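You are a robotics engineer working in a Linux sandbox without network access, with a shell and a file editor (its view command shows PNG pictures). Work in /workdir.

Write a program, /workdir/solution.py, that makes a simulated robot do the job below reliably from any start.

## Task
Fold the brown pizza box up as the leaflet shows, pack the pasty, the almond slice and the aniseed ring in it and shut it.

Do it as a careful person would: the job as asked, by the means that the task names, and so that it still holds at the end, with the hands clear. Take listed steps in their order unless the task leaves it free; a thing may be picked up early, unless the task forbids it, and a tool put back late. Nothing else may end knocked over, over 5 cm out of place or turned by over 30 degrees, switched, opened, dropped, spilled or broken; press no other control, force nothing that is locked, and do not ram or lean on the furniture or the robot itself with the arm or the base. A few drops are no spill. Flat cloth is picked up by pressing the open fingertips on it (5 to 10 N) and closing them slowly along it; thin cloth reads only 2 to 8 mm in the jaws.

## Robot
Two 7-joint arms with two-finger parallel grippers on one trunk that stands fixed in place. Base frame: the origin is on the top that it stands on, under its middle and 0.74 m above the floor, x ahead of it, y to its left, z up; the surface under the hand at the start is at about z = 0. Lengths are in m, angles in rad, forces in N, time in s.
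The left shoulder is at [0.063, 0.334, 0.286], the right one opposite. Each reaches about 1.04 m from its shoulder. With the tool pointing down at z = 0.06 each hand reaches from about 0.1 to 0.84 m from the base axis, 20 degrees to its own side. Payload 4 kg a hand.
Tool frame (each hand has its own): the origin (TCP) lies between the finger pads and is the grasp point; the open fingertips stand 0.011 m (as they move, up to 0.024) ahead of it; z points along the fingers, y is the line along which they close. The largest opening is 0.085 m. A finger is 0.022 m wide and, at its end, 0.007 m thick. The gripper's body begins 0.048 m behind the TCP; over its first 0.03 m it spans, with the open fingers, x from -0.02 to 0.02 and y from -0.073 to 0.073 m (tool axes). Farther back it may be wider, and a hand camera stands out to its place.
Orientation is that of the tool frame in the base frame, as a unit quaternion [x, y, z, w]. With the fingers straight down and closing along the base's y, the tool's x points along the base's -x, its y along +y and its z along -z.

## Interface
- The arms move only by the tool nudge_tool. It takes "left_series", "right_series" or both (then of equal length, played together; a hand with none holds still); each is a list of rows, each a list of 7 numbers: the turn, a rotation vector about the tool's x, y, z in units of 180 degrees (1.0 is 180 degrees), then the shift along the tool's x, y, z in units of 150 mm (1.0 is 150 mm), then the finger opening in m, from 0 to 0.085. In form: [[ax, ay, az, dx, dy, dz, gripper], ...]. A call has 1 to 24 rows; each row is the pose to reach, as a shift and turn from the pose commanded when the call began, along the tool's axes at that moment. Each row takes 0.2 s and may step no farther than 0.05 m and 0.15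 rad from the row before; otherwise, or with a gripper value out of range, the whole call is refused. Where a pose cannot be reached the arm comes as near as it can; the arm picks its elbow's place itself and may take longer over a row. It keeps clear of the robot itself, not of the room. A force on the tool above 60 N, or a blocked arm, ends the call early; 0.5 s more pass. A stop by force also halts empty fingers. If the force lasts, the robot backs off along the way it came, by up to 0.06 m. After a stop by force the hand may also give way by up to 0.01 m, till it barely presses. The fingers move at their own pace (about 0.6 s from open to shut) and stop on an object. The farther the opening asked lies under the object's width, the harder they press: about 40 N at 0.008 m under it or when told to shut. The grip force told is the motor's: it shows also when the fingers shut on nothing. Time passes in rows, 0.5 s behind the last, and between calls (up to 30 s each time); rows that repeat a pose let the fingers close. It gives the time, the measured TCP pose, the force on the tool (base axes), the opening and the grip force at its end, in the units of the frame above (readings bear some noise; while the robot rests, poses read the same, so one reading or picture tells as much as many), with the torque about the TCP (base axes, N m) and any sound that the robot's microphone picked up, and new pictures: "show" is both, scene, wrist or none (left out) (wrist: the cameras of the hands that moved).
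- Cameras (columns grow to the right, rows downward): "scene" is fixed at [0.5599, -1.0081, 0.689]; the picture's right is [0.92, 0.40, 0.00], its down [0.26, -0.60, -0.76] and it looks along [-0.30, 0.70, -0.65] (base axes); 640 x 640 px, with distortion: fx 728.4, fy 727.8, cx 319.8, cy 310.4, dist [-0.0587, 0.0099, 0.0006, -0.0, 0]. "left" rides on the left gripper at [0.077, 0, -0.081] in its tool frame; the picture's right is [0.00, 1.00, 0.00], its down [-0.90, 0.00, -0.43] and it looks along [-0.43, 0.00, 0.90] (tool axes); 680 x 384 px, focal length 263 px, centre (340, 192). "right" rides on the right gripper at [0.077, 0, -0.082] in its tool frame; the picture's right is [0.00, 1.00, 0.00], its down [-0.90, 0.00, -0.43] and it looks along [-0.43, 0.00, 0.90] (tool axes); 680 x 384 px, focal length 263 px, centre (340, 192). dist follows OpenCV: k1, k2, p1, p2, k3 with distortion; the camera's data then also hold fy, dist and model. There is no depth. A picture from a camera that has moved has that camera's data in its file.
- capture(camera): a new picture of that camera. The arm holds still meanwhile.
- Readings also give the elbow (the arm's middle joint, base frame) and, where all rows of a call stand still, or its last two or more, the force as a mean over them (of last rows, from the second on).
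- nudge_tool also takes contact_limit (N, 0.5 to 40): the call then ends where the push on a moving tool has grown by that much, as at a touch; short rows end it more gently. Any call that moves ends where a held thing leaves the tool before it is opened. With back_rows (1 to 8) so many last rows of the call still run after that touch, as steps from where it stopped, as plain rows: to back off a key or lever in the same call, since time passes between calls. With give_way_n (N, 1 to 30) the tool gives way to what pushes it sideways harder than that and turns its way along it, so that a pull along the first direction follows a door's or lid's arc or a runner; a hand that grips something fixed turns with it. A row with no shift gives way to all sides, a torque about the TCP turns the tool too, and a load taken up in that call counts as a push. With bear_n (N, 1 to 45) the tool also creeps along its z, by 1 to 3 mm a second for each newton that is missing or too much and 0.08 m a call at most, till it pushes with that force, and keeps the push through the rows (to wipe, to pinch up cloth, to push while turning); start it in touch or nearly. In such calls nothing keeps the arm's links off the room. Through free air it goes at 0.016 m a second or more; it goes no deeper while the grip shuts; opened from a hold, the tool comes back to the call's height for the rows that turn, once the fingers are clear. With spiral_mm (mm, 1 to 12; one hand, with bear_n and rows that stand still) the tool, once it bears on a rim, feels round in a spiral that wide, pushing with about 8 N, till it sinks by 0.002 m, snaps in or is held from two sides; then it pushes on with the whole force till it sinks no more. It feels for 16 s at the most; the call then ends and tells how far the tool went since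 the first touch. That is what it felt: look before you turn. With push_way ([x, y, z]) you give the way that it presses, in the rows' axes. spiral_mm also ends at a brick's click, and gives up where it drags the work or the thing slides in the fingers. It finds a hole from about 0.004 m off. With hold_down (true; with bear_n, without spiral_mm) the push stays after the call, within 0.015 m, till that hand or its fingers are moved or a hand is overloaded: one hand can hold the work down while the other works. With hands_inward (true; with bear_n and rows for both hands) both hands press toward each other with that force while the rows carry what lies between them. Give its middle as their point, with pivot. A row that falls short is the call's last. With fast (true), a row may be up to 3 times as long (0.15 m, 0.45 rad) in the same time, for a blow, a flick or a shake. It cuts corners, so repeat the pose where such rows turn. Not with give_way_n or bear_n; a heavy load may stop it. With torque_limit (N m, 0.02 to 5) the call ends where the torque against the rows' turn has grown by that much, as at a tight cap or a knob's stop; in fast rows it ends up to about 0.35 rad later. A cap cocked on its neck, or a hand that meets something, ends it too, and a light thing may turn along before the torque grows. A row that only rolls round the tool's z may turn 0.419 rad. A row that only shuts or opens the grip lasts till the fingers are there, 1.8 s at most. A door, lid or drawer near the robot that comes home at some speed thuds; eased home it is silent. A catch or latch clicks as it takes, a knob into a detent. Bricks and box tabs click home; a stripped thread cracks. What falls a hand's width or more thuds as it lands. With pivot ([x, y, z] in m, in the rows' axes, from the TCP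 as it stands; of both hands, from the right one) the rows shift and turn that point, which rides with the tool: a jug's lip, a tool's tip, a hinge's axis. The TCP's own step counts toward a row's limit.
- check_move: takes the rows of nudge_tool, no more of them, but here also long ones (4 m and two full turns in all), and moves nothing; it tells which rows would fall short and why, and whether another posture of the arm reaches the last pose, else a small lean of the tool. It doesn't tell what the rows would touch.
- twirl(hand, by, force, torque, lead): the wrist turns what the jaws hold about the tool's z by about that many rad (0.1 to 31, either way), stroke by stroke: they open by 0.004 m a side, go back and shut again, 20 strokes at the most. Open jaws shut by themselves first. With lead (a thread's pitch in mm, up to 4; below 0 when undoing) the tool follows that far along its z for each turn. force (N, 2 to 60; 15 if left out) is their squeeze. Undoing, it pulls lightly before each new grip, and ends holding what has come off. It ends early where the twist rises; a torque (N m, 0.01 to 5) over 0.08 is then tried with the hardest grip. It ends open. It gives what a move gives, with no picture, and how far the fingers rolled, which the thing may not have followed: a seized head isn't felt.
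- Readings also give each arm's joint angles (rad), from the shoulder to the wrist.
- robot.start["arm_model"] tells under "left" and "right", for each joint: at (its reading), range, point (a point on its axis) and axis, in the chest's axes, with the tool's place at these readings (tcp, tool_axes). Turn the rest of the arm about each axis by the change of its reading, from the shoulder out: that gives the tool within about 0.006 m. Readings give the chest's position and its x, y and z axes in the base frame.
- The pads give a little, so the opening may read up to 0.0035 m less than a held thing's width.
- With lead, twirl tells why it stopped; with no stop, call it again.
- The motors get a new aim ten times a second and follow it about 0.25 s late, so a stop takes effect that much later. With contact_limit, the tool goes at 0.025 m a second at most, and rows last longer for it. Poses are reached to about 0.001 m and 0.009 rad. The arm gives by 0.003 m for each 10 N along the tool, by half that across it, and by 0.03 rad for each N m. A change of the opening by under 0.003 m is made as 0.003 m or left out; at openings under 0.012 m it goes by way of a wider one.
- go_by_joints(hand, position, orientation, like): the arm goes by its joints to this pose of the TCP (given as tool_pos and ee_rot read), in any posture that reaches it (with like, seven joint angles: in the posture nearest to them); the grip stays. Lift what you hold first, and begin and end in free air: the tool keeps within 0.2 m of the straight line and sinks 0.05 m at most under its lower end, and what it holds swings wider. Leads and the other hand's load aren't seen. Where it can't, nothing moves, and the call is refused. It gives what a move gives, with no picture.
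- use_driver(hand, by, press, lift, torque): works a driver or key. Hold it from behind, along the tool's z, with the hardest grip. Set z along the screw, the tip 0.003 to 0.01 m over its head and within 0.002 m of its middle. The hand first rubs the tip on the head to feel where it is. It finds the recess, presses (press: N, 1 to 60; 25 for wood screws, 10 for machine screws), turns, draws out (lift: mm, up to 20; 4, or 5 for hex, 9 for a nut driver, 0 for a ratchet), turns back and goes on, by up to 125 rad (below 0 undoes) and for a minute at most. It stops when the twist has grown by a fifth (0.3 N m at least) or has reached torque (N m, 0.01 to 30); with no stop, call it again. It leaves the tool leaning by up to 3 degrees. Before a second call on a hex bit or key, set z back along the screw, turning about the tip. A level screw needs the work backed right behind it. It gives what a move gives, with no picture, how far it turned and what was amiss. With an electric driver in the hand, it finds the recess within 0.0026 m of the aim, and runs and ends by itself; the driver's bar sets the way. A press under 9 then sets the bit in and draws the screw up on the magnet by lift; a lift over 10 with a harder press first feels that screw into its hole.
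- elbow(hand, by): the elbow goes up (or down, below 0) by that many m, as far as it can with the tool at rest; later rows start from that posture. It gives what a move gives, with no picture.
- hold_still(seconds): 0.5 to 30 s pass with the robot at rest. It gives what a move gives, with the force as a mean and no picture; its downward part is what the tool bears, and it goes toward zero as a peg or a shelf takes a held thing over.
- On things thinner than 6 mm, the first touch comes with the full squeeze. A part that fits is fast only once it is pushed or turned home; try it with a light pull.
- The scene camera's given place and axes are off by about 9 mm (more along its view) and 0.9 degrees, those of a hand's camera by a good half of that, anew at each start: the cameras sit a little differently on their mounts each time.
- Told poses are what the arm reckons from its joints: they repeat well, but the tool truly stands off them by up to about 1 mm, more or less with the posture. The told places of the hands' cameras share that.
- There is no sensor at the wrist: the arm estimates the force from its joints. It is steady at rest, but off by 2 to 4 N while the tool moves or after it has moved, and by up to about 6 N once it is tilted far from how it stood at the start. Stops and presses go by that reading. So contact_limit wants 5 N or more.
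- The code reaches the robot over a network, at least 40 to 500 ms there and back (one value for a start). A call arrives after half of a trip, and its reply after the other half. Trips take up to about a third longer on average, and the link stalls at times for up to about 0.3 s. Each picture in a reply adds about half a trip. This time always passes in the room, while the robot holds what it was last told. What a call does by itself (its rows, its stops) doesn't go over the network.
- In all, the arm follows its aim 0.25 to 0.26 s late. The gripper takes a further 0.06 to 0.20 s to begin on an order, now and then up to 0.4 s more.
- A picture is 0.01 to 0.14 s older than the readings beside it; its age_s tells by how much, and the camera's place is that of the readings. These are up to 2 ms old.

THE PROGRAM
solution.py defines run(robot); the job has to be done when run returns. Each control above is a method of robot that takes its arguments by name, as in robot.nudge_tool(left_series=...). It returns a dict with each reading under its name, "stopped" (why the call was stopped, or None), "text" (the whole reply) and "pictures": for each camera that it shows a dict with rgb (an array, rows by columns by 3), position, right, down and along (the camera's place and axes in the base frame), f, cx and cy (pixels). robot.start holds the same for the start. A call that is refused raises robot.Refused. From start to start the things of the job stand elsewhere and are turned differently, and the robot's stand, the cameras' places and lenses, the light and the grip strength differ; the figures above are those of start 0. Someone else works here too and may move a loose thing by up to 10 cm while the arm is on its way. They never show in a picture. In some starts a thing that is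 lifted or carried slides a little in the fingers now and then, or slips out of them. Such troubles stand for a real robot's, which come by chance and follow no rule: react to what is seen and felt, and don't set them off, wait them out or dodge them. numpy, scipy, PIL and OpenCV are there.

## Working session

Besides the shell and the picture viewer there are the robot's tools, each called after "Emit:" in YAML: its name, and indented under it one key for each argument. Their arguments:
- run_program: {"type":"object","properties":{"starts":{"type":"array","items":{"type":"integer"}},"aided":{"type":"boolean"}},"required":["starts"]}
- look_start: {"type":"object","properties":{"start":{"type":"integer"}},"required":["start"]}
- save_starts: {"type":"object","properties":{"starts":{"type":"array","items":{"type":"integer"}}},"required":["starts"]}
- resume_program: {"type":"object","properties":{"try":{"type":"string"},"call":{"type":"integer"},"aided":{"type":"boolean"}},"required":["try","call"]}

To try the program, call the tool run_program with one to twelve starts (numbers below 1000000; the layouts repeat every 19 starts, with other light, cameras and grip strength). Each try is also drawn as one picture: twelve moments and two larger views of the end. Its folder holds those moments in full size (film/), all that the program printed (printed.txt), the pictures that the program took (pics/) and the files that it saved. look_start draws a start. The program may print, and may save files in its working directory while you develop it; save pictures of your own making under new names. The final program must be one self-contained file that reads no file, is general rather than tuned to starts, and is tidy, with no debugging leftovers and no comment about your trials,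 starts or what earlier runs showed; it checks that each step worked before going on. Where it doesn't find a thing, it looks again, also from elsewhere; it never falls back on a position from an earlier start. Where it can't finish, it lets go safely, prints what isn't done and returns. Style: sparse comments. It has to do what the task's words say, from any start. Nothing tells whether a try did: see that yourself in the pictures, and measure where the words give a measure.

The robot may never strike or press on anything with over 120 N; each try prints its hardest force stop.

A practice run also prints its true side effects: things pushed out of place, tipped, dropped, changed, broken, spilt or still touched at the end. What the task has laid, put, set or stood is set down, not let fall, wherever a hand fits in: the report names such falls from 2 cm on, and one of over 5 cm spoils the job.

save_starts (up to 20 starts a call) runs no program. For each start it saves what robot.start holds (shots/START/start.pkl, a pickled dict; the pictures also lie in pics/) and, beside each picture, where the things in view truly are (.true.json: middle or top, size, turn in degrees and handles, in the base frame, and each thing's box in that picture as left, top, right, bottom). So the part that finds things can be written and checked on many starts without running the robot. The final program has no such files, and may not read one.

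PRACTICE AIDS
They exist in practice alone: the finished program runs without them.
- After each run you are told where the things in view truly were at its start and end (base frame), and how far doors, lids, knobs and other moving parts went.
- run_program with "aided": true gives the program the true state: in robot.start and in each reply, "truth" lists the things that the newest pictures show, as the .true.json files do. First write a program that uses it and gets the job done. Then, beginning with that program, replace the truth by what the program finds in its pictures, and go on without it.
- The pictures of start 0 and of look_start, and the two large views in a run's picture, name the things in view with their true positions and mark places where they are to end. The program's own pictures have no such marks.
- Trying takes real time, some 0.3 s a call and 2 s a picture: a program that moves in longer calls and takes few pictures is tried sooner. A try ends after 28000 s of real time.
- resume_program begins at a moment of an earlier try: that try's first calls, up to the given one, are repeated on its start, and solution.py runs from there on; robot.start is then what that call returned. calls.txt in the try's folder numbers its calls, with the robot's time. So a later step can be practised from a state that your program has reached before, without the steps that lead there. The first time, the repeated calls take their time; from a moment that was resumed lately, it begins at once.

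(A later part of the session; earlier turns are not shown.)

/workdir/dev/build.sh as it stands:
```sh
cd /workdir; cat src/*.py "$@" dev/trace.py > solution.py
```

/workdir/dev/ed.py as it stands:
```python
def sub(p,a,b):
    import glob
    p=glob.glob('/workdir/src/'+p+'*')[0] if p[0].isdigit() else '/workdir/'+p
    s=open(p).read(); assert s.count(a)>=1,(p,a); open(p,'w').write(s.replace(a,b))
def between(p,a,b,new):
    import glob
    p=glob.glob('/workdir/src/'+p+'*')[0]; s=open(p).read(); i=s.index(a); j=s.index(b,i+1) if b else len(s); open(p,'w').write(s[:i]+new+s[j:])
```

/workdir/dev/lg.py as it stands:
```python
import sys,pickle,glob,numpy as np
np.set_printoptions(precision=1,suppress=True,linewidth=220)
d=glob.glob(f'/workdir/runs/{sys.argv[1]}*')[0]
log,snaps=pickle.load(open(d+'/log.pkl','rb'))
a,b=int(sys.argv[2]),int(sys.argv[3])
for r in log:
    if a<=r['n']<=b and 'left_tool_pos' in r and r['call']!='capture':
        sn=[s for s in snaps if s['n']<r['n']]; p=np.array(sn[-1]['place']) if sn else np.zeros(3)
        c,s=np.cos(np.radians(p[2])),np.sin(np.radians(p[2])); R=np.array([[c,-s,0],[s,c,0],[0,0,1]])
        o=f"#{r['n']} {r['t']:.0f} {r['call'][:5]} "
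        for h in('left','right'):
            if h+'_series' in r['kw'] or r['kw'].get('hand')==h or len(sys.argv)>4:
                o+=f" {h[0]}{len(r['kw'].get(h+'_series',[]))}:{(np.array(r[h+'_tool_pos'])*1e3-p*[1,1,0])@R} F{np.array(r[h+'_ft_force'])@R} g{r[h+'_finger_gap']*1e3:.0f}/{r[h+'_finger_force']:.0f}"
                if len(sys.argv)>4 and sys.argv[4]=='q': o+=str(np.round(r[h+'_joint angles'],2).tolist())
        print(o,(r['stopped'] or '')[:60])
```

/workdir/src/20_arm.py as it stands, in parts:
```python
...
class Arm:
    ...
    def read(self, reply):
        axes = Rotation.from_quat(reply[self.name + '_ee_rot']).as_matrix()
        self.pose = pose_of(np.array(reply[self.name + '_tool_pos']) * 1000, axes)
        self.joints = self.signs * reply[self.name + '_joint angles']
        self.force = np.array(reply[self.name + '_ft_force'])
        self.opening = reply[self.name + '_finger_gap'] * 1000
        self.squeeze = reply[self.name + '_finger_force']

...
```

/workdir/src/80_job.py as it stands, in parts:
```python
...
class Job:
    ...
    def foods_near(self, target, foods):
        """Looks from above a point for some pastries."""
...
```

```bash
cd /workdir; wc -l src/*.py; cat /tmp/a.py
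```

```text
   87 src/10_base.py
  158 src/20_arm.py
  135 src/30_box.py
  295 src/40_moves.py
  118 src/45_steps.py
  328 src/50_plan.py
  287 src/60_see.py
  158 src/70_rig.py
  305 src/80_job.py
 1871 total
# replay find_foods / measure on logged pictures with a stub
exec(open('/workdir/dev/v0.py').read())
np.set_printoptions(precision=0)
class Rb:
    class Refused(Exception): pass
log,snaps,rv=runlog('055_start17'); s=[s for s in snaps if s['tag']=='pack'][0]
r=Rb(); r.start=pickle.load(open(f'/workdir/shots/17/start.pkl','rb')); job=Job(r); job.place,f,M,job.room=unsnap(s); job.folds|=f
caps=[l['n'] for l in log if l['call']=='capture']
seq=iter([409,409,409])
def lf(arm,t,h,sol): i=caps.index(next(seq)); print('look',t); return rv(i,i+1,M)
job.look_from=lf
print({k.name:v for k,v in job.find_foods().items()},job.room.leaflet,job.room.board)
i=caps.index(435); job.measure(rv(i-2,i+2,M)); print(job.place,job.landmarks.shape)
i=caps.index(444); v=rv(i,i+1,M)[0]; print(search_food(v,FOODS[0],np.array([205,-12.]),150,0,job.room))
v=rv(0,snaps[0]['pics'],M); R=search_room(v[:-2],np.array(snaps[0]['place'])); print(R.board,R.leaflet)
```

```bash
cd /workdir; cat src/80_job.py
```

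```text
# ---------------------------------------------------------------- the job

class Job:
    def __init__(self, robot):
        self.rig = Rig(robot)
        self.arms = self.rig.arms
        self.troubles = (Failed, robot.Refused)
        self.place, self.room = None, None
        self.folds = dict.fromkeys(list(PANELS)[1:], 0)
        self.packed, self.trails, self.tries = {}, {}, Counter()

    @property
    def frame(self):
        return on_table(self.place)

    @property
    def solids(self):
        return self.room.solids + [solid._replace(pose=self.frame @ solid.pose) for solid in box_solids(self.folds)]

    @property
    def landmarks(self):
        corners = box_corners(self.folds)
        return np.vstack([carried(self.frame, corners['floor']), carried(self.frame, corners['lid']),
                          solid_corners(leaflet_solid(self.room.leaflet))])

    def viewpoints(self, arm, target, height, solids):
        """Postures from which a hand's camera looks down on a point, the most upright first."""
        poses = []
        for tilt, aside, toward, side in itertools.product((15, 0), (0, 70, 140, 220), range(0, 360, 45),
                                                           range(0, 360, 30)):
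            axes = down(side, -tilt, side)
            camera = np.array([*target[:2] + aside * ray(toward), height])
            poses.append((aside - tilt, pose_of(camera - axes @ CAMERA, axes)))
        joints, spare = arm.posture(np.array([pose for _, pose in sorted(poses, key=lambda pair: pair[0])]))
        return joints[np.minimum(2 * spare, clearance(*arm.balls(joints, 85), solids)) > 30]

    def look_from(self, arm, target, height, solids, roll=None):
        postures = self.viewpoints(arm, target, height, solids)
        roll = arm.joints[6] if roll is None else roll
        for posture in postures[(abs(postures[:, 6] - roll) + np.linspace(0, 2, len(postures))).argsort()]:
            if rest_room(self.rig.other(arm), parts := [standing(arm, posture, 85)], solids).max() > 25:
                self.rig.bring(parts, solids)
                return self.rig.views(arm.name)
        raise Failed('there is no place to look from')

    def nearest(self, point):
        return min(self.arms, key=lambda arm: norm(arm.shoulder[:2] - point[:2]))

    def overview(self, arm):
        with contextlib.suppress(Failed):
            return self.look_from(arm, self.frame @ (0, 70, 0, 1), 400, self.solids) + self.rig.views('scene')
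        return self.rig.views()

    def survey(self):
        """Finds everything on the table, and from the flat blank how the cameras truly sit."""
        rig = self.rig
        middle = np.mean([arm.pose[:3, 3] for arm in self.arms], 0) * [0.6, 1, 0]
        for arm in self.arms:
            rig.nudge(arm, max(0, 310 - arm.pose[2, 3]) * Z)
        unknown = ROBOT_BODY + [TABLE_TOP._replace(pose=shifted(TABLE_TOP.pose, 265 * Z))]
        for height, roll in ((440, 1.3), (480, 0.8), (410, 1.8)):
            rig.mounts.update({camera: np.zeros(6) for camera in rig.mounts})
            views = rig.views('left', 'right')
            rig.bring([], unknown)
            views += rig.views()
            self.place = search_box(views, middle, (500, 650, 180), self.folds)
            for arm, sign in itertools.product(self.arms, (-1, 1)):
                views += self.look_from(arm, self.frame @ (0, 70, 0, 1), height, unknown, sign * roll)
            wrong, doubt, self.place = fit_blank(views, self.place)
            self.room = search_room(views, self.place)
            if self.room and doubt < 1 and wrong < 0.012:
                for arm in self.arms[::-1]:
                    views += self.look_from(arm, self.frame @ (0, 30, 0, 1), 240, self.solids, 0)
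                self.place, _, _ = fit_box(views, self.place, self.folds, {}, list(rig.mounts), (8, 4, 3))
                if misfit(views[-2:], self.place, self.folds) < 0.02:
                    return
        raise Failed('the flat box, the board or the leaflet is not in sight')

    def measure(self, views, changed=(), guesses=()):
        """Updates the box's place and folds; the changed groups of folds may stand anyhow."""
        guesses = guesses or [self.folds]
        springy = [names for names in SPRINGY if names not in changed]
        searches = [(0, changed), (160, [*changed, *(names for names in springy if guesses[0][names[-1]])])]
        near = self.nearest(self.place)
        for arm, last_resort in ((None, []), (near, []), (self.rig.other(near), [(400, [*changed, *springy])])):
            if arm:
                views = views + self.overview(arm)
            self.room.leaflet = track(self.room.leaflet, leaflet_probes(views[-3:], self.place, self.folds))
            for (reach, groups), guess in itertools.product(searches + last_resort, guesses):
                place = search_box(views, self.place, (reach, reach, reach / 3.5), guess) if reach else self.place
                if found := match_box(views, place, guess, groups, self.room):
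                    self.place, self.folds = found
                    return
        raise Failed('the box is not in sight')

    def confirm(self, arm):
        if misfit(self.rig.views(arm.name, 'scene'), self.place, self.folds, self.room) > 0.04:
            raise Failed('the box has moved')

    def slide(self, merit, suits):
        """Moves the box by its walls to a place that suits, if there is one."""
        way = plan_slide(merit, suits, self.place, self.folds, self.arms, self.room)
        while way is not None and len(way) > 1:
            part, count = plan_hold([self.place, *way[1:]], self.folds, self.arms, self.room)
            if not part:
                raise Failed('no hand can move the box')
            arm, (above, *along) = part.arm, part.ways[:count + 1]
            self.rig.bring([part], self.solids)
            self.confirm(arm)
            self.rig.play({arm: along[:1]})
            self.rig.nudge(arm, gap=0)
            self.rig.play({arm: [grip._replace(pose=shifted(grip.pose, Z), gap=0) for grip in along]}, stride=12)
            self.place, way = way[count - 1], way[count - 1:]
            self.rig.nudge(arm, gap=above.gap)
            self.rig.nudge(arm, 60 * Z)
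            self.measure(self.rig.views())

    def choose(self, groups):
        """The next step and the arms' parts in it; the box is moved where there is no room."""
        def first_step(place):
            for make, step in steps.items():
                if parts := plan_step(step, self.arms, on_table(place), self.room, least):
                    return make, parts
            return None

        def fresh(make):
            """The step, with less merit for the ways of doing it that have failed."""
            step = make(self.folds)
            return step._replace(**{kind: [
                move._replace(merit=max(4, move.merit - 6 * self.tries[make, kind, number]))
                for number, move in enumerate(getattr(step, kind))] for kind in ('moves', 'helps')})

        steps = {make: fresh(make) for make in groups[0]}
        can_slide = max(self.folds[name + ' side'] for name in SIDES.values()) > 75
        for least, slide in itertools.product((13, 8, 3), (can_slide, False)):
            if found := first_step(self.place):
                return found
            if slide:
                self.slide(partial(room_ahead, groups, self.folds, self.arms, self.room, least + 2), first_step)
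        raise Failed('there is no room to ' + steps[groups[0][0]].name)

    def attempt(self, make, parts):
        """Carries a step out and sees that it worked."""
        rig, planned = self.rig, self.landmarks
        self.tries.update((make, kind, part.number) for kind, part in zip(('moves', 'helps'), parts))
        rig.bring(parts, self.solids)
        self.measure(rig.views())
        if norm(self.landmarks - planned).max() > 25:
            raise Failed('the box or the leaflet has moved')
        step = make(self.folds)
        tracks = {part.arm: moves[part.number].ways for part, moves in zip(parts, (step.moves, step.helps))}
        if held := holds_still(parts[-1].ways):
            (worker, work), (holder, holding) = tracks.items()
            rig.play({holder: holding[:2]}, self.frame)
            self.confirm(worker)
        guesses, self.folds = [*step.stages[::-1], self.folds], step.stages[-1]
        try:
            if held:
                rig.play({holder: holding[2:]}, self.frame)
                rig.feel_through(worker, work, self.frame)
                rig.play({holder: holding[::-1]}, self.frame)
            else:
                rig.play(tracks, self.frame)
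        except self.troubles:
            rig.let_go()
            guesses.append(guesses.pop(0))
        self.measure(rig.views(), step.wanted, guesses)
        if not self.meets(step):
            self.measure(self.overview(self.nearest(self.place)), step.wanted, guesses)
        if not self.meets(step):
            raise Failed('could not ' + step.name)
        self.tries.clear()

    def meets(self, step):
        return self.rig.clicks >= step.clicks and all(low <= sum(self.folds[name] for name in names) <= high
                                                      for names, (low, high) in step.wanted.items())

    def persist(self, action, tries):
        """Repeats an action that fails, each time with the hands freed and a new look at the box."""
        for _ in range(tries - 1):
            try:
                return action()
            except self.troubles:
                self.rig.let_go()
                self.measure(self.rig.views())
        return action()

    def fold(self, groups=FOLDING):
        def next_step():
            make, parts = self.choose(groups + SHUTTING)
            self.attempt(make, parts)
            return make

        while groups:
            done = self.persist(next_step, 8)
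            groups = [group for group in ([make for make in groups[0] if make is not done], *groups[1:]) if group]

    def shut(self):
        def lower_and_press():
            if not self.meets(lower_lid(self.folds)):
                self.attempt(*self.choose(SHUTTING))
            self.attempt(*self.choose(SHUTTING[1:]))

        self.persist(lower_and_press, 5)

    def level(self, place):
        """The height of what a pastry lies on at a place."""
        if (abs(seen_from(self.room.board, place)[:2]) < (62, 134)).all():
            return 12
        return CARD if (abs(seen_from(self.place, place)[:2]) < 90).all() else 0

    def foods_near(self, target, foods):
        """Looks from above a point for some pastries."""
        room, found = self.room, {}
        [view] = self.look_from(self.nearest(target), target, 290, self.solids)
        room.board = track(room.board, board_probes([view], self.place, self.folds))
        room.leaflet = track(room.leaflet, leaflet_probes([view], self.place, self.folds))
        for food in foods:
            place, score = search_food(view, food, target, 150, self.level(target), room)
            if self.level(place) != self.level(target):
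                place, score = search_food(view, food, place, 40, self.level(place), room)
            if score > 1.22:
                found[food] = place
        return found

    def find_foods(self):
        """The pastries that are not packed; each is sought where it has last been, then beside that."""
        loose, trails = {}, [*reversed(self.trails.items()), *((food, [self.room.board]) for food in FOODS)]
        for aside, (sought, trail) in itertools.product(((0, 0), (70, 70), (-70, -70), (70, -70), (-70, 70)), trails):
            for target in trail:
                missing = [food for food in FOODS if food not in loose | self.packed]
                if sought not in missing:
                    break
                for food, place in self.foods_near(target[:2] + aside, missing).items():
                    spot = seen_from(self.place, place)
                    if abs(carried(on_table(spot), food.outline(0))[:, :2] - (0, 4)).max() < 78:
                        self.packed[food] = spot
                    else:
                        loose[food] = place
        if len(loose | self.packed) < len(FOODS):
            raise Failed('a pastry is not in sight')
        return loose

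    def carry(self, food, loose):
        """Lays a pastry into the box."""
        def planned(box):
            high = [solid._replace(pose=on_table(box) @ solid.pose)
                    for solid in box_solids(self.folds) if solid.pose[2, 3] > 45]
            return plan_carry(food, loose, level, self.packed, box, self.arms, self.room.solids[1:] + high)

        def nearness(boxes):
            return -norm((on_table(boxes) @ (0, -150, 0, 1))[:, :2] - place[:2]) / 10

        rig, place, level = self.rig, loose[food], self.level(loose[food])
        if not planned(self.place):
            self.slide(nearness, planned)
        if not (part := planned(self.place)):
            raise Failed(f'there is no room to carry the {food.name}')
        arm, (above, close, *lower), (*over, lay, away) = part.arm, part.ways[:6], part.ways[6:]
        rig.bring([part], self.solids)
        rig.play({arm: [close]})
        seen, score = search_food(*rig.views(arm.name), food, place, 40, level, self.room)
        if score < 0.75 or norm(seen[:2] - place[:2]) > 9:
            raise Failed(f'the {food.name} has moved')
        rig.play({arm: lower}, stride=1.2, contact_limit=6)
        rig.grip_gently(arm, lay.gap)
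        try:
            for ways in (over[:1], over[1:], [lay]):
                rig.play({arm: [way._replace(gap=arm.gap) for way in ways]}, stride=18, carrying=True)
        finally:
            self.trails[food] = [arm.pose[:3, 3], *(way.at for way in over[::3])]
        rig.nudge(arm, gap=arm.gap + 12)
        rig.play({arm: [away._replace(gap=arm.gap)]})

    def pack(self):
        """Packs the pastries in their order, save where one lies in another's way."""
        def pack_one():
            if loose := self.find_foods():
                self.carry(max((food for food in FOODS if food in loose),
                               key=lambda food: bool(grips_on(food, loose))), loose)
            return loose

        for _ in range(9):
            if not self.persist(pack_one, 6):
                return
        raise Failed('the pastries do not stay in the box')

    def leave(self):
        with contextlib.suppress(*self.troubles):
            self.rig.let_go()
            if self.room:
                self.rig.bring([], self.solids)


def run(robot):
    job = Job(robot)
    tasks = [('find the things', job.survey), ('fold the box', job.fold),
             ('pack the pastries', job.pack), ('shut the box', job.shut)]
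    try:
        while tasks:
            tasks[0][1]()
            tasks.pop(0)
    except job.troubles as trouble:
        print(f'Stopped: {trouble}. Not done: {", ".join(name for name, _ in tasks)}.')
    job.leave()
```

```bash
cd /workdir; cat src/10_base.py; cat src/60_see.py
```

```text
"""Folds the pizza box, packs the three pastries into it and shuts it.

Lengths are in mm, angles in degrees (joints in rad), forces in N; poses are 4 x 4 matrices.
The box's frame lies on the table under the middle of its floor, with y toward the lid.
"""
import contextlib
import itertools
import re
from collections import Counter, namedtuple
from functools import cache, partial

import cv2
import numpy as np
from scipy import ndimage, optimize, sparse, spatial, special
from scipy.spatial.transform import Rotation

X, Y, Z = np.eye(3)


class Failed(Exception):
    """A step could not be carried out."""


# ---------------------------------------------------------------- geometry

def cos(angle):
    return np.cos(np.radians(angle))


def sin(angle):
    return np.sin(np.radians(angle))


def ray(angle):
    return np.array([cos(angle), sin(angle)])


def norm(vectors):
    return np.linalg.norm(vectors, axis=-1)


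def wrap(angle, half=180):
    return (angle + half) % (2 * half) - half


def turn(axis, angle):
    cross = np.cross(np.eye(3), axis)
    angle = np.asarray(angle)[..., None, None]
    return np.eye(3) + sin(angle) * cross + (1 - cos(angle)) * (cross @ cross)


def pose_of(position, axes):
    pose = np.zeros(np.broadcast_shapes(np.shape(position)[:-1], axes.shape[:-2]) + (4, 4))
    pose[..., :3, :3], pose[..., :3, 3], pose[..., 3, 3] = axes, position, 1
    return pose


def on_table(place):
    """The pose of a place (x, y, yaw)."""
    place = np.asarray(place, float)
    return pose_of(place * [1, 1, 0], turn(Z, place[..., 2]))


def seen_from(origin, place):
    """A place in the frame of another."""
    return (place - origin) @ turn(Z, origin[2])


def carried(pose, points):
    return points @ np.swapaxes(pose[..., :3, :3], -1, -2) + pose[..., None, :3, 3]


def shifted(pose, by):
    return pose_of(pose[..., :3, 3] + by, pose[..., :3, :3])


def down(camera_side, tilt=0, toward=0):
    """Tool axes with the fingers down, the wrist tilted toward a heading."""
    upright = turn(Z, camera_side) @ np.diag([1.0, -1.0, -1.0])
    return turn([-sin(toward), cos(toward), 0], tilt) @ upright


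def tip_length(gap):
    """How far the fingertips stand ahead of the TCP."""
    return np.sqrt(57.5 ** 2 - (gap / 2 - 5.5) ** 2) - 33


# ---------------------------------------------------------------- seeing

TABLE_COLOUR = np.float32([75, 100, 125])
TUCKED = {'ear': 45, 'wing': 70, 'lid': 85}  # folded farther, these lie within the walls' outline


class View:
    """A picture, sorted by colour, and where it was taken from."""

    def __init__(self, camera, picture, mounts, robot):
        self.camera, self.mounts = camera, mounts
        self.told = pose_of(np.array(picture['position']) * 1000,
                            np.column_stack([picture[axis] for axis in ('right', 'down', 'along')]))
        self.focal = np.array([picture['f'], picture.get('fy', picture['f'])])
        self.centre = np.array([picture['cx'], picture['cy']]) - 0.5
        self.distortion = picture.get('dist')
        colours = np.float32(picture['rgb']) + 6
        bluish = (colours[..., 2] > 1.25 * colours[..., 0]) & (colours[..., 1] > 40)
        if bluish.mean() > 0.005:
            colours *= TABLE_COLOUR / np.median(colours[bluish], axis=0)
        red, blue = colours[..., 0], colours[..., 2]
        self.warmth = (red - blue) / (red + blue)
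        warmth, self.light = (cv2.GaussianBlur(image, (0, 0), 0.8) for image in (self.warmth, colours.mean(-1)))
        self.hidden = self.cover(solid_corners(solid) for solid in robot
                                 if clearance(self.told[None, :3, 3], 0, [solid]) > 0)
        lit = (self.light > 30) & ~self.hidden
        self.blue, self.brown = lit & (warmth < -0.12), lit & (warmth > 0.11)
        self.card = self.brown & (warmth < 0.27)
        self.white = lit & (self.light > 110) & (abs(warmth) < 0.09)

    @property
    def pose(self):
        mount = self.mounts[self.camera]
        return self.told @ pose_of(mount[:3], Rotation.from_rotvec(np.radians(mount[3:])).as_matrix())

    def pixels(self, points):
        pose = self.pose
        local = (points - pose[:3, 3]) @ pose[:3, :3]
        slope = np.clip(local[..., :2] / np.maximum(local[..., 2:], 1), -60, 60)
        if self.distortion is not None:
            k1, k2, p1, p2, k3 = self.distortion
            square = np.minimum((slope ** 2).sum(-1, keepdims=True), 1)
            slope = (slope * (1 + square * (k1 + square * (k2 + square * k3)) + 2 * slope @ [[p2], [p1]])
                     + square * [p2, p1])
        return slope * self.focal + self.centre

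    def cover(self, bodies):
        """The pixels covered by convex bodies, each given by its corners."""
        mask, pose = np.zeros(self.warmth.shape, np.uint8), self.pose
        for corners in bodies:
            depth = (corners - pose[:3, 3]) @ pose[:3, 2:3] - 10
            ahead, behind = np.nonzero((depth > 0) & (depth.T < 0))
            cuts = (corners[behind] * depth[ahead] - corners[ahead] * depth[behind]) / (depth[ahead] - depth[behind])
            if len(corners := np.vstack([corners[depth[:, 0] > 0], cuts])):
                cv2.fillConvexPoly(mask, cv2.convexHull(np.int32(16 * self.pixels(corners))), 1, shift=4)
        return mask > 0

    def over_table(self, room, margin):
        """The pixels that look at the table, past the leaflet and the robot."""
        rows, columns = np.indices(self.warmth.shape)
        rays = np.dstack([(np.dstack([columns, rows]) - self.centre) / self.focal, 1 + 0 * rows]) @ self.pose[:3, :3].T
        ground = self.pose[:3, 3] + rays * self.pose[2, 3] / np.maximum(-rays[..., 2:], 0.01)
        leaflet = self.cover([solid_corners(leaflet_solid(room.leaflet), 12)])
        return (room.inside(ground) > margin) & ~leaflet & ~self.hidden

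    def card_on_table(self, room):
        return self.card & self.over_table(room, 15) & ~self.cover([solid_corners(board_solid(room.board))])


def sample(image, pixels, order=0):
    return ndimage.map_coordinates(image, [pixels[..., 1], pixels[..., 0]], np.float32, order)


def grid_around(place, reach, steps):
    axes = [centre + step * np.arange(-(far // step), far // step + 1)
            for centre, far, step in zip(place, reach, steps)]
    return np.stack(np.meshgrid(*axes, indexing='ij'), -1)


def collect(places, probes):
    """What the points that go with a thing collect from their images, with the thing at some places."""
    return sum(sample(image, view.pixels(carried(on_table(places), points))).mean(-1) for view, image, points in probes)


def search(near, reach, probes, count=18):
    """The place where a thing's probes collect the most, and how much."""
    def narrow(place, steps):
        grid = grid_around(place, 1.7 * steps, steps / 3)
        scores = collect(grid, probes)
        best = grid[scores >= scores.max() - 1e-6]
        place = best[norm(best - np.median(best, 0)).argmin()]
        return narrow(place, steps / 3) if steps[0] > 2 else (place, scores.max())

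    steps = np.divide(reach, count)
    grid = grid_around(near, reach, steps)
    scores = ndimage.gaussian_filter(np.array([collect(places, probes) for places in grid]), 0.5)
    peaks = scores == ndimage.maximum_filter(scores, 5)
    return max((narrow(place, steps) for place in grid[peaks][np.argsort(-scores[peaks])[:6]]),
               key=lambda found: found[1])


def track(place, probes):
    """Where a thing stands now: where it stood, unless it is plainly seen elsewhere."""
    found, score = search(place, (120, 120, 30), probes, 6)
    return found if score > max(1.3, collect(place, probes) + 0.8) else place


def box_cover(view, place, folds):
    return view.cover(carried(on_table(place), corners) for corners in box_corners(folds).values())


def search_box(views, near, reach, folds):
    corners = box_corners(folds)
    card = np.vstack([0.8 * c[:len(c) // 2] + 0.2 * c.mean(0) for c in corners.values()])
    hull = cv2.convexHull(np.float32(np.vstack(list(corners.values()))[:, :2]))[:, 0]
    beside = np.array([[*(p + 28 * p / norm(p)), 0] for a, b in zip(hull, np.roll(hull, 1, 0))
                       for p in np.linspace(a, b, int(norm(b - a) / 50) + 1, endpoint=False)])
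    return search(near, reach, [probe for view in views for probe in (
        (view, 1.0 * view.card - view.blue, card), (view, 1.0 * view.blue - view.card, beside))])[0]


def board_probes(views, place, folds):
    probes = []
    for view in views:
        box = box_cover(view, place, folds)
        wood, ground = 1.0 * (view.brown & ~box), 1.0 * (view.blue | box & view.brown)
        probes += [(view, wood - ground - view.white, rectangle(52, 124, 12, 30)),
                   (view, ground - wood, rectangle(65, 138, 6, 30))]
    return probes


def leaflet_probes(views, place, folds):
    face = leaflet_solid((0, 0, 0)).pose @ pose_of(-100 * Y, turn(X, 90))
    probes = []
    for view in views:
        ground = 1.0 * (view.blue | box_cover(view, place, folds) & view.brown)
        probes += [(view, image, carried(face, np.vstack([rectangle(210 + m, 148 + m, 0, 70) for m in margins])))
                   for image, margins in ((view.white - 2 * ground, (-8, -30)), (ground - view.white / 2, (8, 30)))]
    return probes


def search_food(view, food, near, reach, level, room):
    """Where a pastry lies at a level near a point, be it in the light or in shade, and its score."""
    def found(light):
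        image = (food.colour(warmth, light) - 0.5) * view.over_table(room, -25)
        return search((*near[:2], 0), (reach, reach, 180), [
            (view, sign * image, food.outline(-sign * margin) + level * Z) for sign in (1, -1) for margin in (2, 7)])

    warmth = cv2.GaussianBlur(view.warmth, (0, 0), 0.8)
    return max(found(view.light), found(1.35 * view.light), key=lambda result: result[1])


def search_room(views, place):
    """The table's outline, the board and the leaflet, seen round the flat blank."""
    cells = grid_around(place * [1, 1, 0], (1200, 1200, 0), (6, 6, 1))[:, :, 0]
    votes = sum(sample(1.0 * view.blue - view.brown, view.pixels(cells)) for view in views if view.camera != 'scene')
    blue = ndimage.binary_opening(votes > 0, iterations=3)
    patches = ndimage.label(blue | (norm(cells[..., :2] - place[:2]) < 250))[0]
    top = cells[blue & (patches == patches[len(cells) // 2, len(cells) // 2])]
    if len(top) < 3000:
        return None
    table = cv2.boxPoints(cv2.minAreaRect(np.float32(top[:, :2])))
    leaflet, leaflet_score = search(place, (600, 600, 180), leaflet_probes(views, place, {}))
    board, board_score = search(place, (600, 600, 90), board_probes(views, place, {}))
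    return Room(np.float64(table), board, leaflet) if min(board_score, leaflet_score) > 0.8 else None


def outline_marks(view, place, folds, reach):
    """Points of the box's silhouette, each with the card's edge seen near it and its normal."""
    poses = {name: on_table(place) @ pose for name, pose in panel_poses(folds).items()}
    bodies = {name: carried(pose, prism(PANELS[name].outline, CARD)) for name, pose in poses.items()}
    covered = view.cover(bodies.values())
    offsets = np.arange(-reach - 2.5, reach + 3, 0.5)
    marks = []
    for name, pose in poses.items():
        eye = (view.pose[:3, 3] - pose[:3, 3]) @ pose[:3, :3]
        outline = PANELS[name].outline
        for a, b in zip(outline, np.roll(outline, -1, 0)):
            count, along = int(norm(b - a) / 4) - 1, np.r_[b - a, 0] / norm(b - a)
            if count < 1:
                continue
            facing = (eye[:2] - a) @ [along[1], -along[0]] > 0
            points = np.c_[np.linspace(a, b, count + 2)[1:-1], np.full(count, CARD * (facing != (eye[2] > 0)))]
            pixels = view.pixels(carried(pose, points))
            normals = (view.pixels(carried(pose, points + along)) - pixels)[:, ::-1] * [1, -1]
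            outward = np.sign(((pixels - view.pixels(bodies[name].mean(0))) * normals).sum(1))
            normals *= (outward / (norm(normals) + 1e-9))[:, None]
            line = pixels[:, None] + offsets[:, None] * normals[:, None]
            warmth = sample(view.warmth, line, 1)
            fall = (warmth[:, 4:-6] - warmth[:, 6:-4]) * (
                sample(view.brown, line[:, :-10]) * sample(view.blue, line[:, 10:]))
            for i in np.flatnonzero((fall.max(1) > 0.06) & (sample(covered, pixels + 3.5 * normals) == 0)):
                k = fall[i].argmax()
                ramp = warmth[i, k:k + 11]
                share = np.clip((ramp - ramp[-1]) / max(ramp[0] - ramp[-1], 0.1), 0, 1)
                marks.append((name, points[i], line[i, k] + (share.sum() - 0.5) / 2 * normals[i], normals[i]))
    return marks


def fit_box(views, place, folds, doubts, cameras=(), reaches=(12, 6, 3)):
    """Fits the place, the doubtful folds and the named cameras' mounts to the box's outline.

    Gives the place, the folds and the doubt that is left about the place.
    """
    mounts, order = views[0].mounts, list(PANELS)
    guess = np.r_[place, [folds.get(name, 0) for name in doubts], np.zeros(6 * len(cameras))]
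    spread = np.r_[20, 20, 10, list(doubts.values()), [5, 5, 5, 0.6, 0.6, 0.6] * len(cameras)]

    def unpack(values):
        mounts.update(zip(cameras, values[3 + len(doubts):].reshape(-1, 6)))
        return values[:3], {**folds, **dict(zip(doubts, values[3:]))}

    def misses(values):
        place, folds = unpack(values)
        poses = on_table(place) @ np.array(list(panel_poses(folds).values()))
        miss = np.concatenate([[]] + [
            ((view.pixels(carried(poses[panels], points[:, None])[:, 0]) - edges) * normals).sum(1)
            for view, panels, points, edges, normals in found])
        return np.r_[np.sign(miss) * np.sqrt(np.log1p((4 * miss / reach) ** 2)), (values - guess) / spread,
                     np.minimum(0, np.cumsum([folds.get(name, 0) for name in HINGED_LID]))]

    values = np.concatenate([guess[:3 + len(doubts)], *(mounts[camera] for camera in cameras)])
    for reach in reaches:
        found = []
        for view in views:
            if marks := outline_marks(view, *unpack(values), reach):
                names, *rest = zip(*marks)
                found.append((view, [order.index(name) for name in names], *map(np.array, rest)))
        result = optimize.least_squares(misses, values, x_scale=spread, max_nfev=25, ftol=1e-4)
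        values = result.x
    left = np.sqrt(np.diag(np.linalg.inv(result.jac.T @ result.jac)))
    return *unpack(values), max(left[0], left[1], 3 * left[2])


def fit_blank(views, near):
    """Fits the flat blank, which looks much the same end for end, and the cameras' mounts."""
    def fitted(guess):
        mounts = views[0].mounts
        mounts.update({camera: np.zeros(6) for camera in mounts})
        place, _, doubt = fit_box(views, guess, {}, {}, list(mounts), (20, 16, 8, 4))
        return misfit(views, place, {}), doubt, place

    place = search_box(views, near, (300, 300, 180), {})
    turned = search_box(views, place + (*157 * ray(place[2] + 90), 180), (50, 50, 20), {})
    return fitted(min(place, turned, key=lambda guess: fitted(guess)[0]))


def scan_folds(views, place, folds, groups, room):
    """Tries groups of folds over their whole range, for what covers the card and no table."""
    evidence = [1.0 * view.card_on_table(room) - view.blue for view in views]
    for names in [*groups] * min(len(groups), 2):
        ranges = [range(0, 91, 15) if name == 'back wall' else range(-42 if 'ear' in name else 0, 120, 6)
                  for name in names]
        angles = np.array([[folds[name] for name in names], *itertools.product(*ranges)])
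        scores = np.array([sum(image[box_cover(view, place, folds | dict(zip(names, some)))].sum()
                               for view, image in zip(views, evidence)) for some in angles])
        bias = (2 + 0.0003 * np.ptp(scores)) * norm(angles - angles[0])
        folds = folds | dict(zip(names, angles[(scores - bias).argmax()]))
    return folds


def misfit(views, place, folds, room=None):
    """The table seen within the box's outline and the card seen beside it, as a share of the box."""
    wrong = right = 0
    for view in views:
        covered = box_cover(view, place, folds)
        right += view.brown[covered].sum()
        wrong += view.blue[ndimage.binary_erosion(covered, iterations=4)].sum()
        if room:
            wrong += view.card_on_table(room)[~ndimage.binary_dilation(covered, iterations=4)].sum()
    return wrong / right if right else np.inf


def match_box(views, place, guess, groups, room):
    """The place and folds, from a guess of them, that account for the pictures, or None."""
    def fitted(place, folds):
        doubts = {name: 4 for name, angle in folds.items() if angle not in (0, 90)}
        doubts |= {name: 20 for names in groups for name in names}
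        tucked = [name for name, angle in folds.items() if angle > TUCKED.get(name.split()[-1], 180)]
        return fit_box(views, place, folds, {name: doubts[name] for name in doubts if name not in tucked})

    place, folds, doubt = fitted(place, guess)
    if groups:
        place, folds, doubt = fitted(place, scan_folds(views, place, guess, groups, room))
    return (place, folds) if doubt < 0.6 and misfit(views, place, folds, room) < 0.018 else None
```

```bash
cd /workdir; python - <<'E'
exec(open('/workdir/dev/ed.py').read())
sub('80',"""        for aside, (sought, trail) in itertools.product(((0, 0), (70, 70), (-70, -70), (70, -70), (-70, 70)), trails):
""","""        asides = [(0, 0, 0), (70, 70, 0), (-70, -70, 0), (70, -70, 0), (-70, 70, 0)]
        for aside, (sought, trail) in itertools.product(asides, trails):
""")
sub('80',"self.foods_near(target[:2] + aside, missing)","self.foods_near(target + aside, missing)")
E
OMP_NUM_THREADS=1 timeout 300 python /tmp/a.py
```

```text
look [ 272. -481.   83.]
look [ 272. -481.   83.]
look [ 342. -411.   83.]Traceback (most recent call last):
  File "/tmp/a.py", line 12, in <module>
    print({k.name:v for k,v in job.find_foods().items()},job.room.leaflet,job.room.board)
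                               ~~~~~~~~~~~~~~^^
  File "<string>", line 1801, in find_foods
  File "<string>", line 1781, in foods_near
  File "/tmp/a.py", line 10, in lf
    def lf(arm,t,h,sol): i=caps.index(next(seq)); print('look',t); return rv(i,i+1,M)
                                      ~~~~^^^^^
StopIteration
```

```bash
cd /workdir; grep -n -i "pack\|food\|carry\|look" runs/055_start17/trace.txt | head -30; OMP_NUM_THREADS=1 timeout 100 python dev/lg.py 055_start17 404 416 | cut -c1-200
```

```text
49:#323 702s   look left 400
57:#373 794s   look left 400
64:#397 863s PACK
65:#397 863s   look right 290 pas1.19e[-1.8  3.9] alm2.00e[0.4 0.3] ani1.83e[-0.5  0.4]
66:#402 883s   look left 290 pas0.56
67:#406 895s   look right 290 pas1.94e[-0.3 -1.7] pas1.81e[0.7 2.5]
73:#430 956s   EXC in carry Failed('a pastry slipped from the fingers')
74:#435 958s   look left 400
76:#440 975s   look right 290 pas0.64 alm2.00e[-0.1  0.3] ani1.86e[-0.1  0.1]
77:#444 984s   look left 290 pas0.56
78:#447 993s   look right 290 pas0.74
79:#450 1001s   look left 290 pas0.42
80:#453 1009s   look right 290 pas0.65
81:#456 1017s   look left 290 pas0.56
83:#463 1027s   look right 290 pas0.81 alm2.00e[-0.7  0.6] ani1.89e[-1.   0.4]
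84:#466 1034s   look left 290 pas0.56
85:#469 1043s   look right 290 pas0.70
86:#472 1051s   look left 290 pas0.42
87:#475 1059s   look right 290 pas0.62
88:#478 1066s   look left 290 pas0.56
90:#485 1076s   look right 290 pas0.63 alm2.00e[-0.5  0.8] ani1.86e[-0.5  0.6]
91:#488 1084s   look left 290 pas0.54
92:#491 1092s   look right 290 pas0.68
93:#494 1100s   look left 290 pas0.42
94:#497 1107s   look right 290 pas0.72
95:#500 1114s   look left 290 pas0.42
97:#507 1124s   look right 290 pas0.62 alm2.00e[0.1 0.5] ani1.84e[-0.8  0.3]
98:#510 1132s   look left 290 pas0.56
99:#513 1141s   look right 290 pas0.73
100:#516 1149s   look left 290 pas0.42
#404 893 go_by  l0:[ -5.8  -4.3 208.1] F[ 1.1 -2.4  0.2] g0/19 
#405 895 nudge  l1:[ -5.7  -4.3 208.1] F[ 1.1 -2.5  0.2] g85/0 
#407 900 go_by  l0:[ 154.2 -137.   370.5] F[ 0.2 -1.1 -2.8] g85/0 
#408 903 go_by  r0:[ 425.9 -545.6  191. ] F[-2.  -1.  -0.6] g85/0 
#410 909 go_by  l0:[-43.9 109.6 480.5] F[ 2.4 -2.  -3.2] g85/0 
#411 910 nudge  r1:[ 426.1 -545.6  191.2] F[-2.1 -1.1 -0.6] g65/0 
#412 917 go_by  r0:[ 537.  -599.8   94.9] F[ 0.2 -2.2 -0.9] g65/0 
#413 918 nudge  r2:[ 536.7 -599.    59.4] F[ 0.2 -1.4  0.9] g65/0 
#415 925 nudge  r24:[ 536.5 -599.3   42.6] F[-0.6 -1.3 -0.2] g65/0 
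#416 926 nudge  r3:[ 536.6 -598.7   40.5] F[-1.1 -1.2 -0.7] g65/0 
```

```bash
cd /workdir; sed -i 's/seq=iter(\[409,409,409\])/seq=iter([c for c in caps if 397<=c<402][-1:]+[409]*5)/' /tmp/a.py; OMP_NUM_THREADS=1 timeout 300 python /tmp/a.py
```

```text
look [ 272. -481.   83.]
look [ 342. -411.   83.]
{'almond slice': array([ 268., -481.,  -99.]), 'aniseed ring': array([ 187., -471.,  -67.]), 'pasty': array([ 356., -494.,   83.])} [410. -51. -89.] [ 272. -481.   83.]
[255. 306. -35.] (224, 3)
(array([206., -39.,  38.]), np.float32(1.5016425))
[ 271. -481.   83.] [410. -52. -89.]
```

```bash
cd /workdir; sh dev/build.sh; python -m py_compile solution.py && echo ok
```

```text
ok
```

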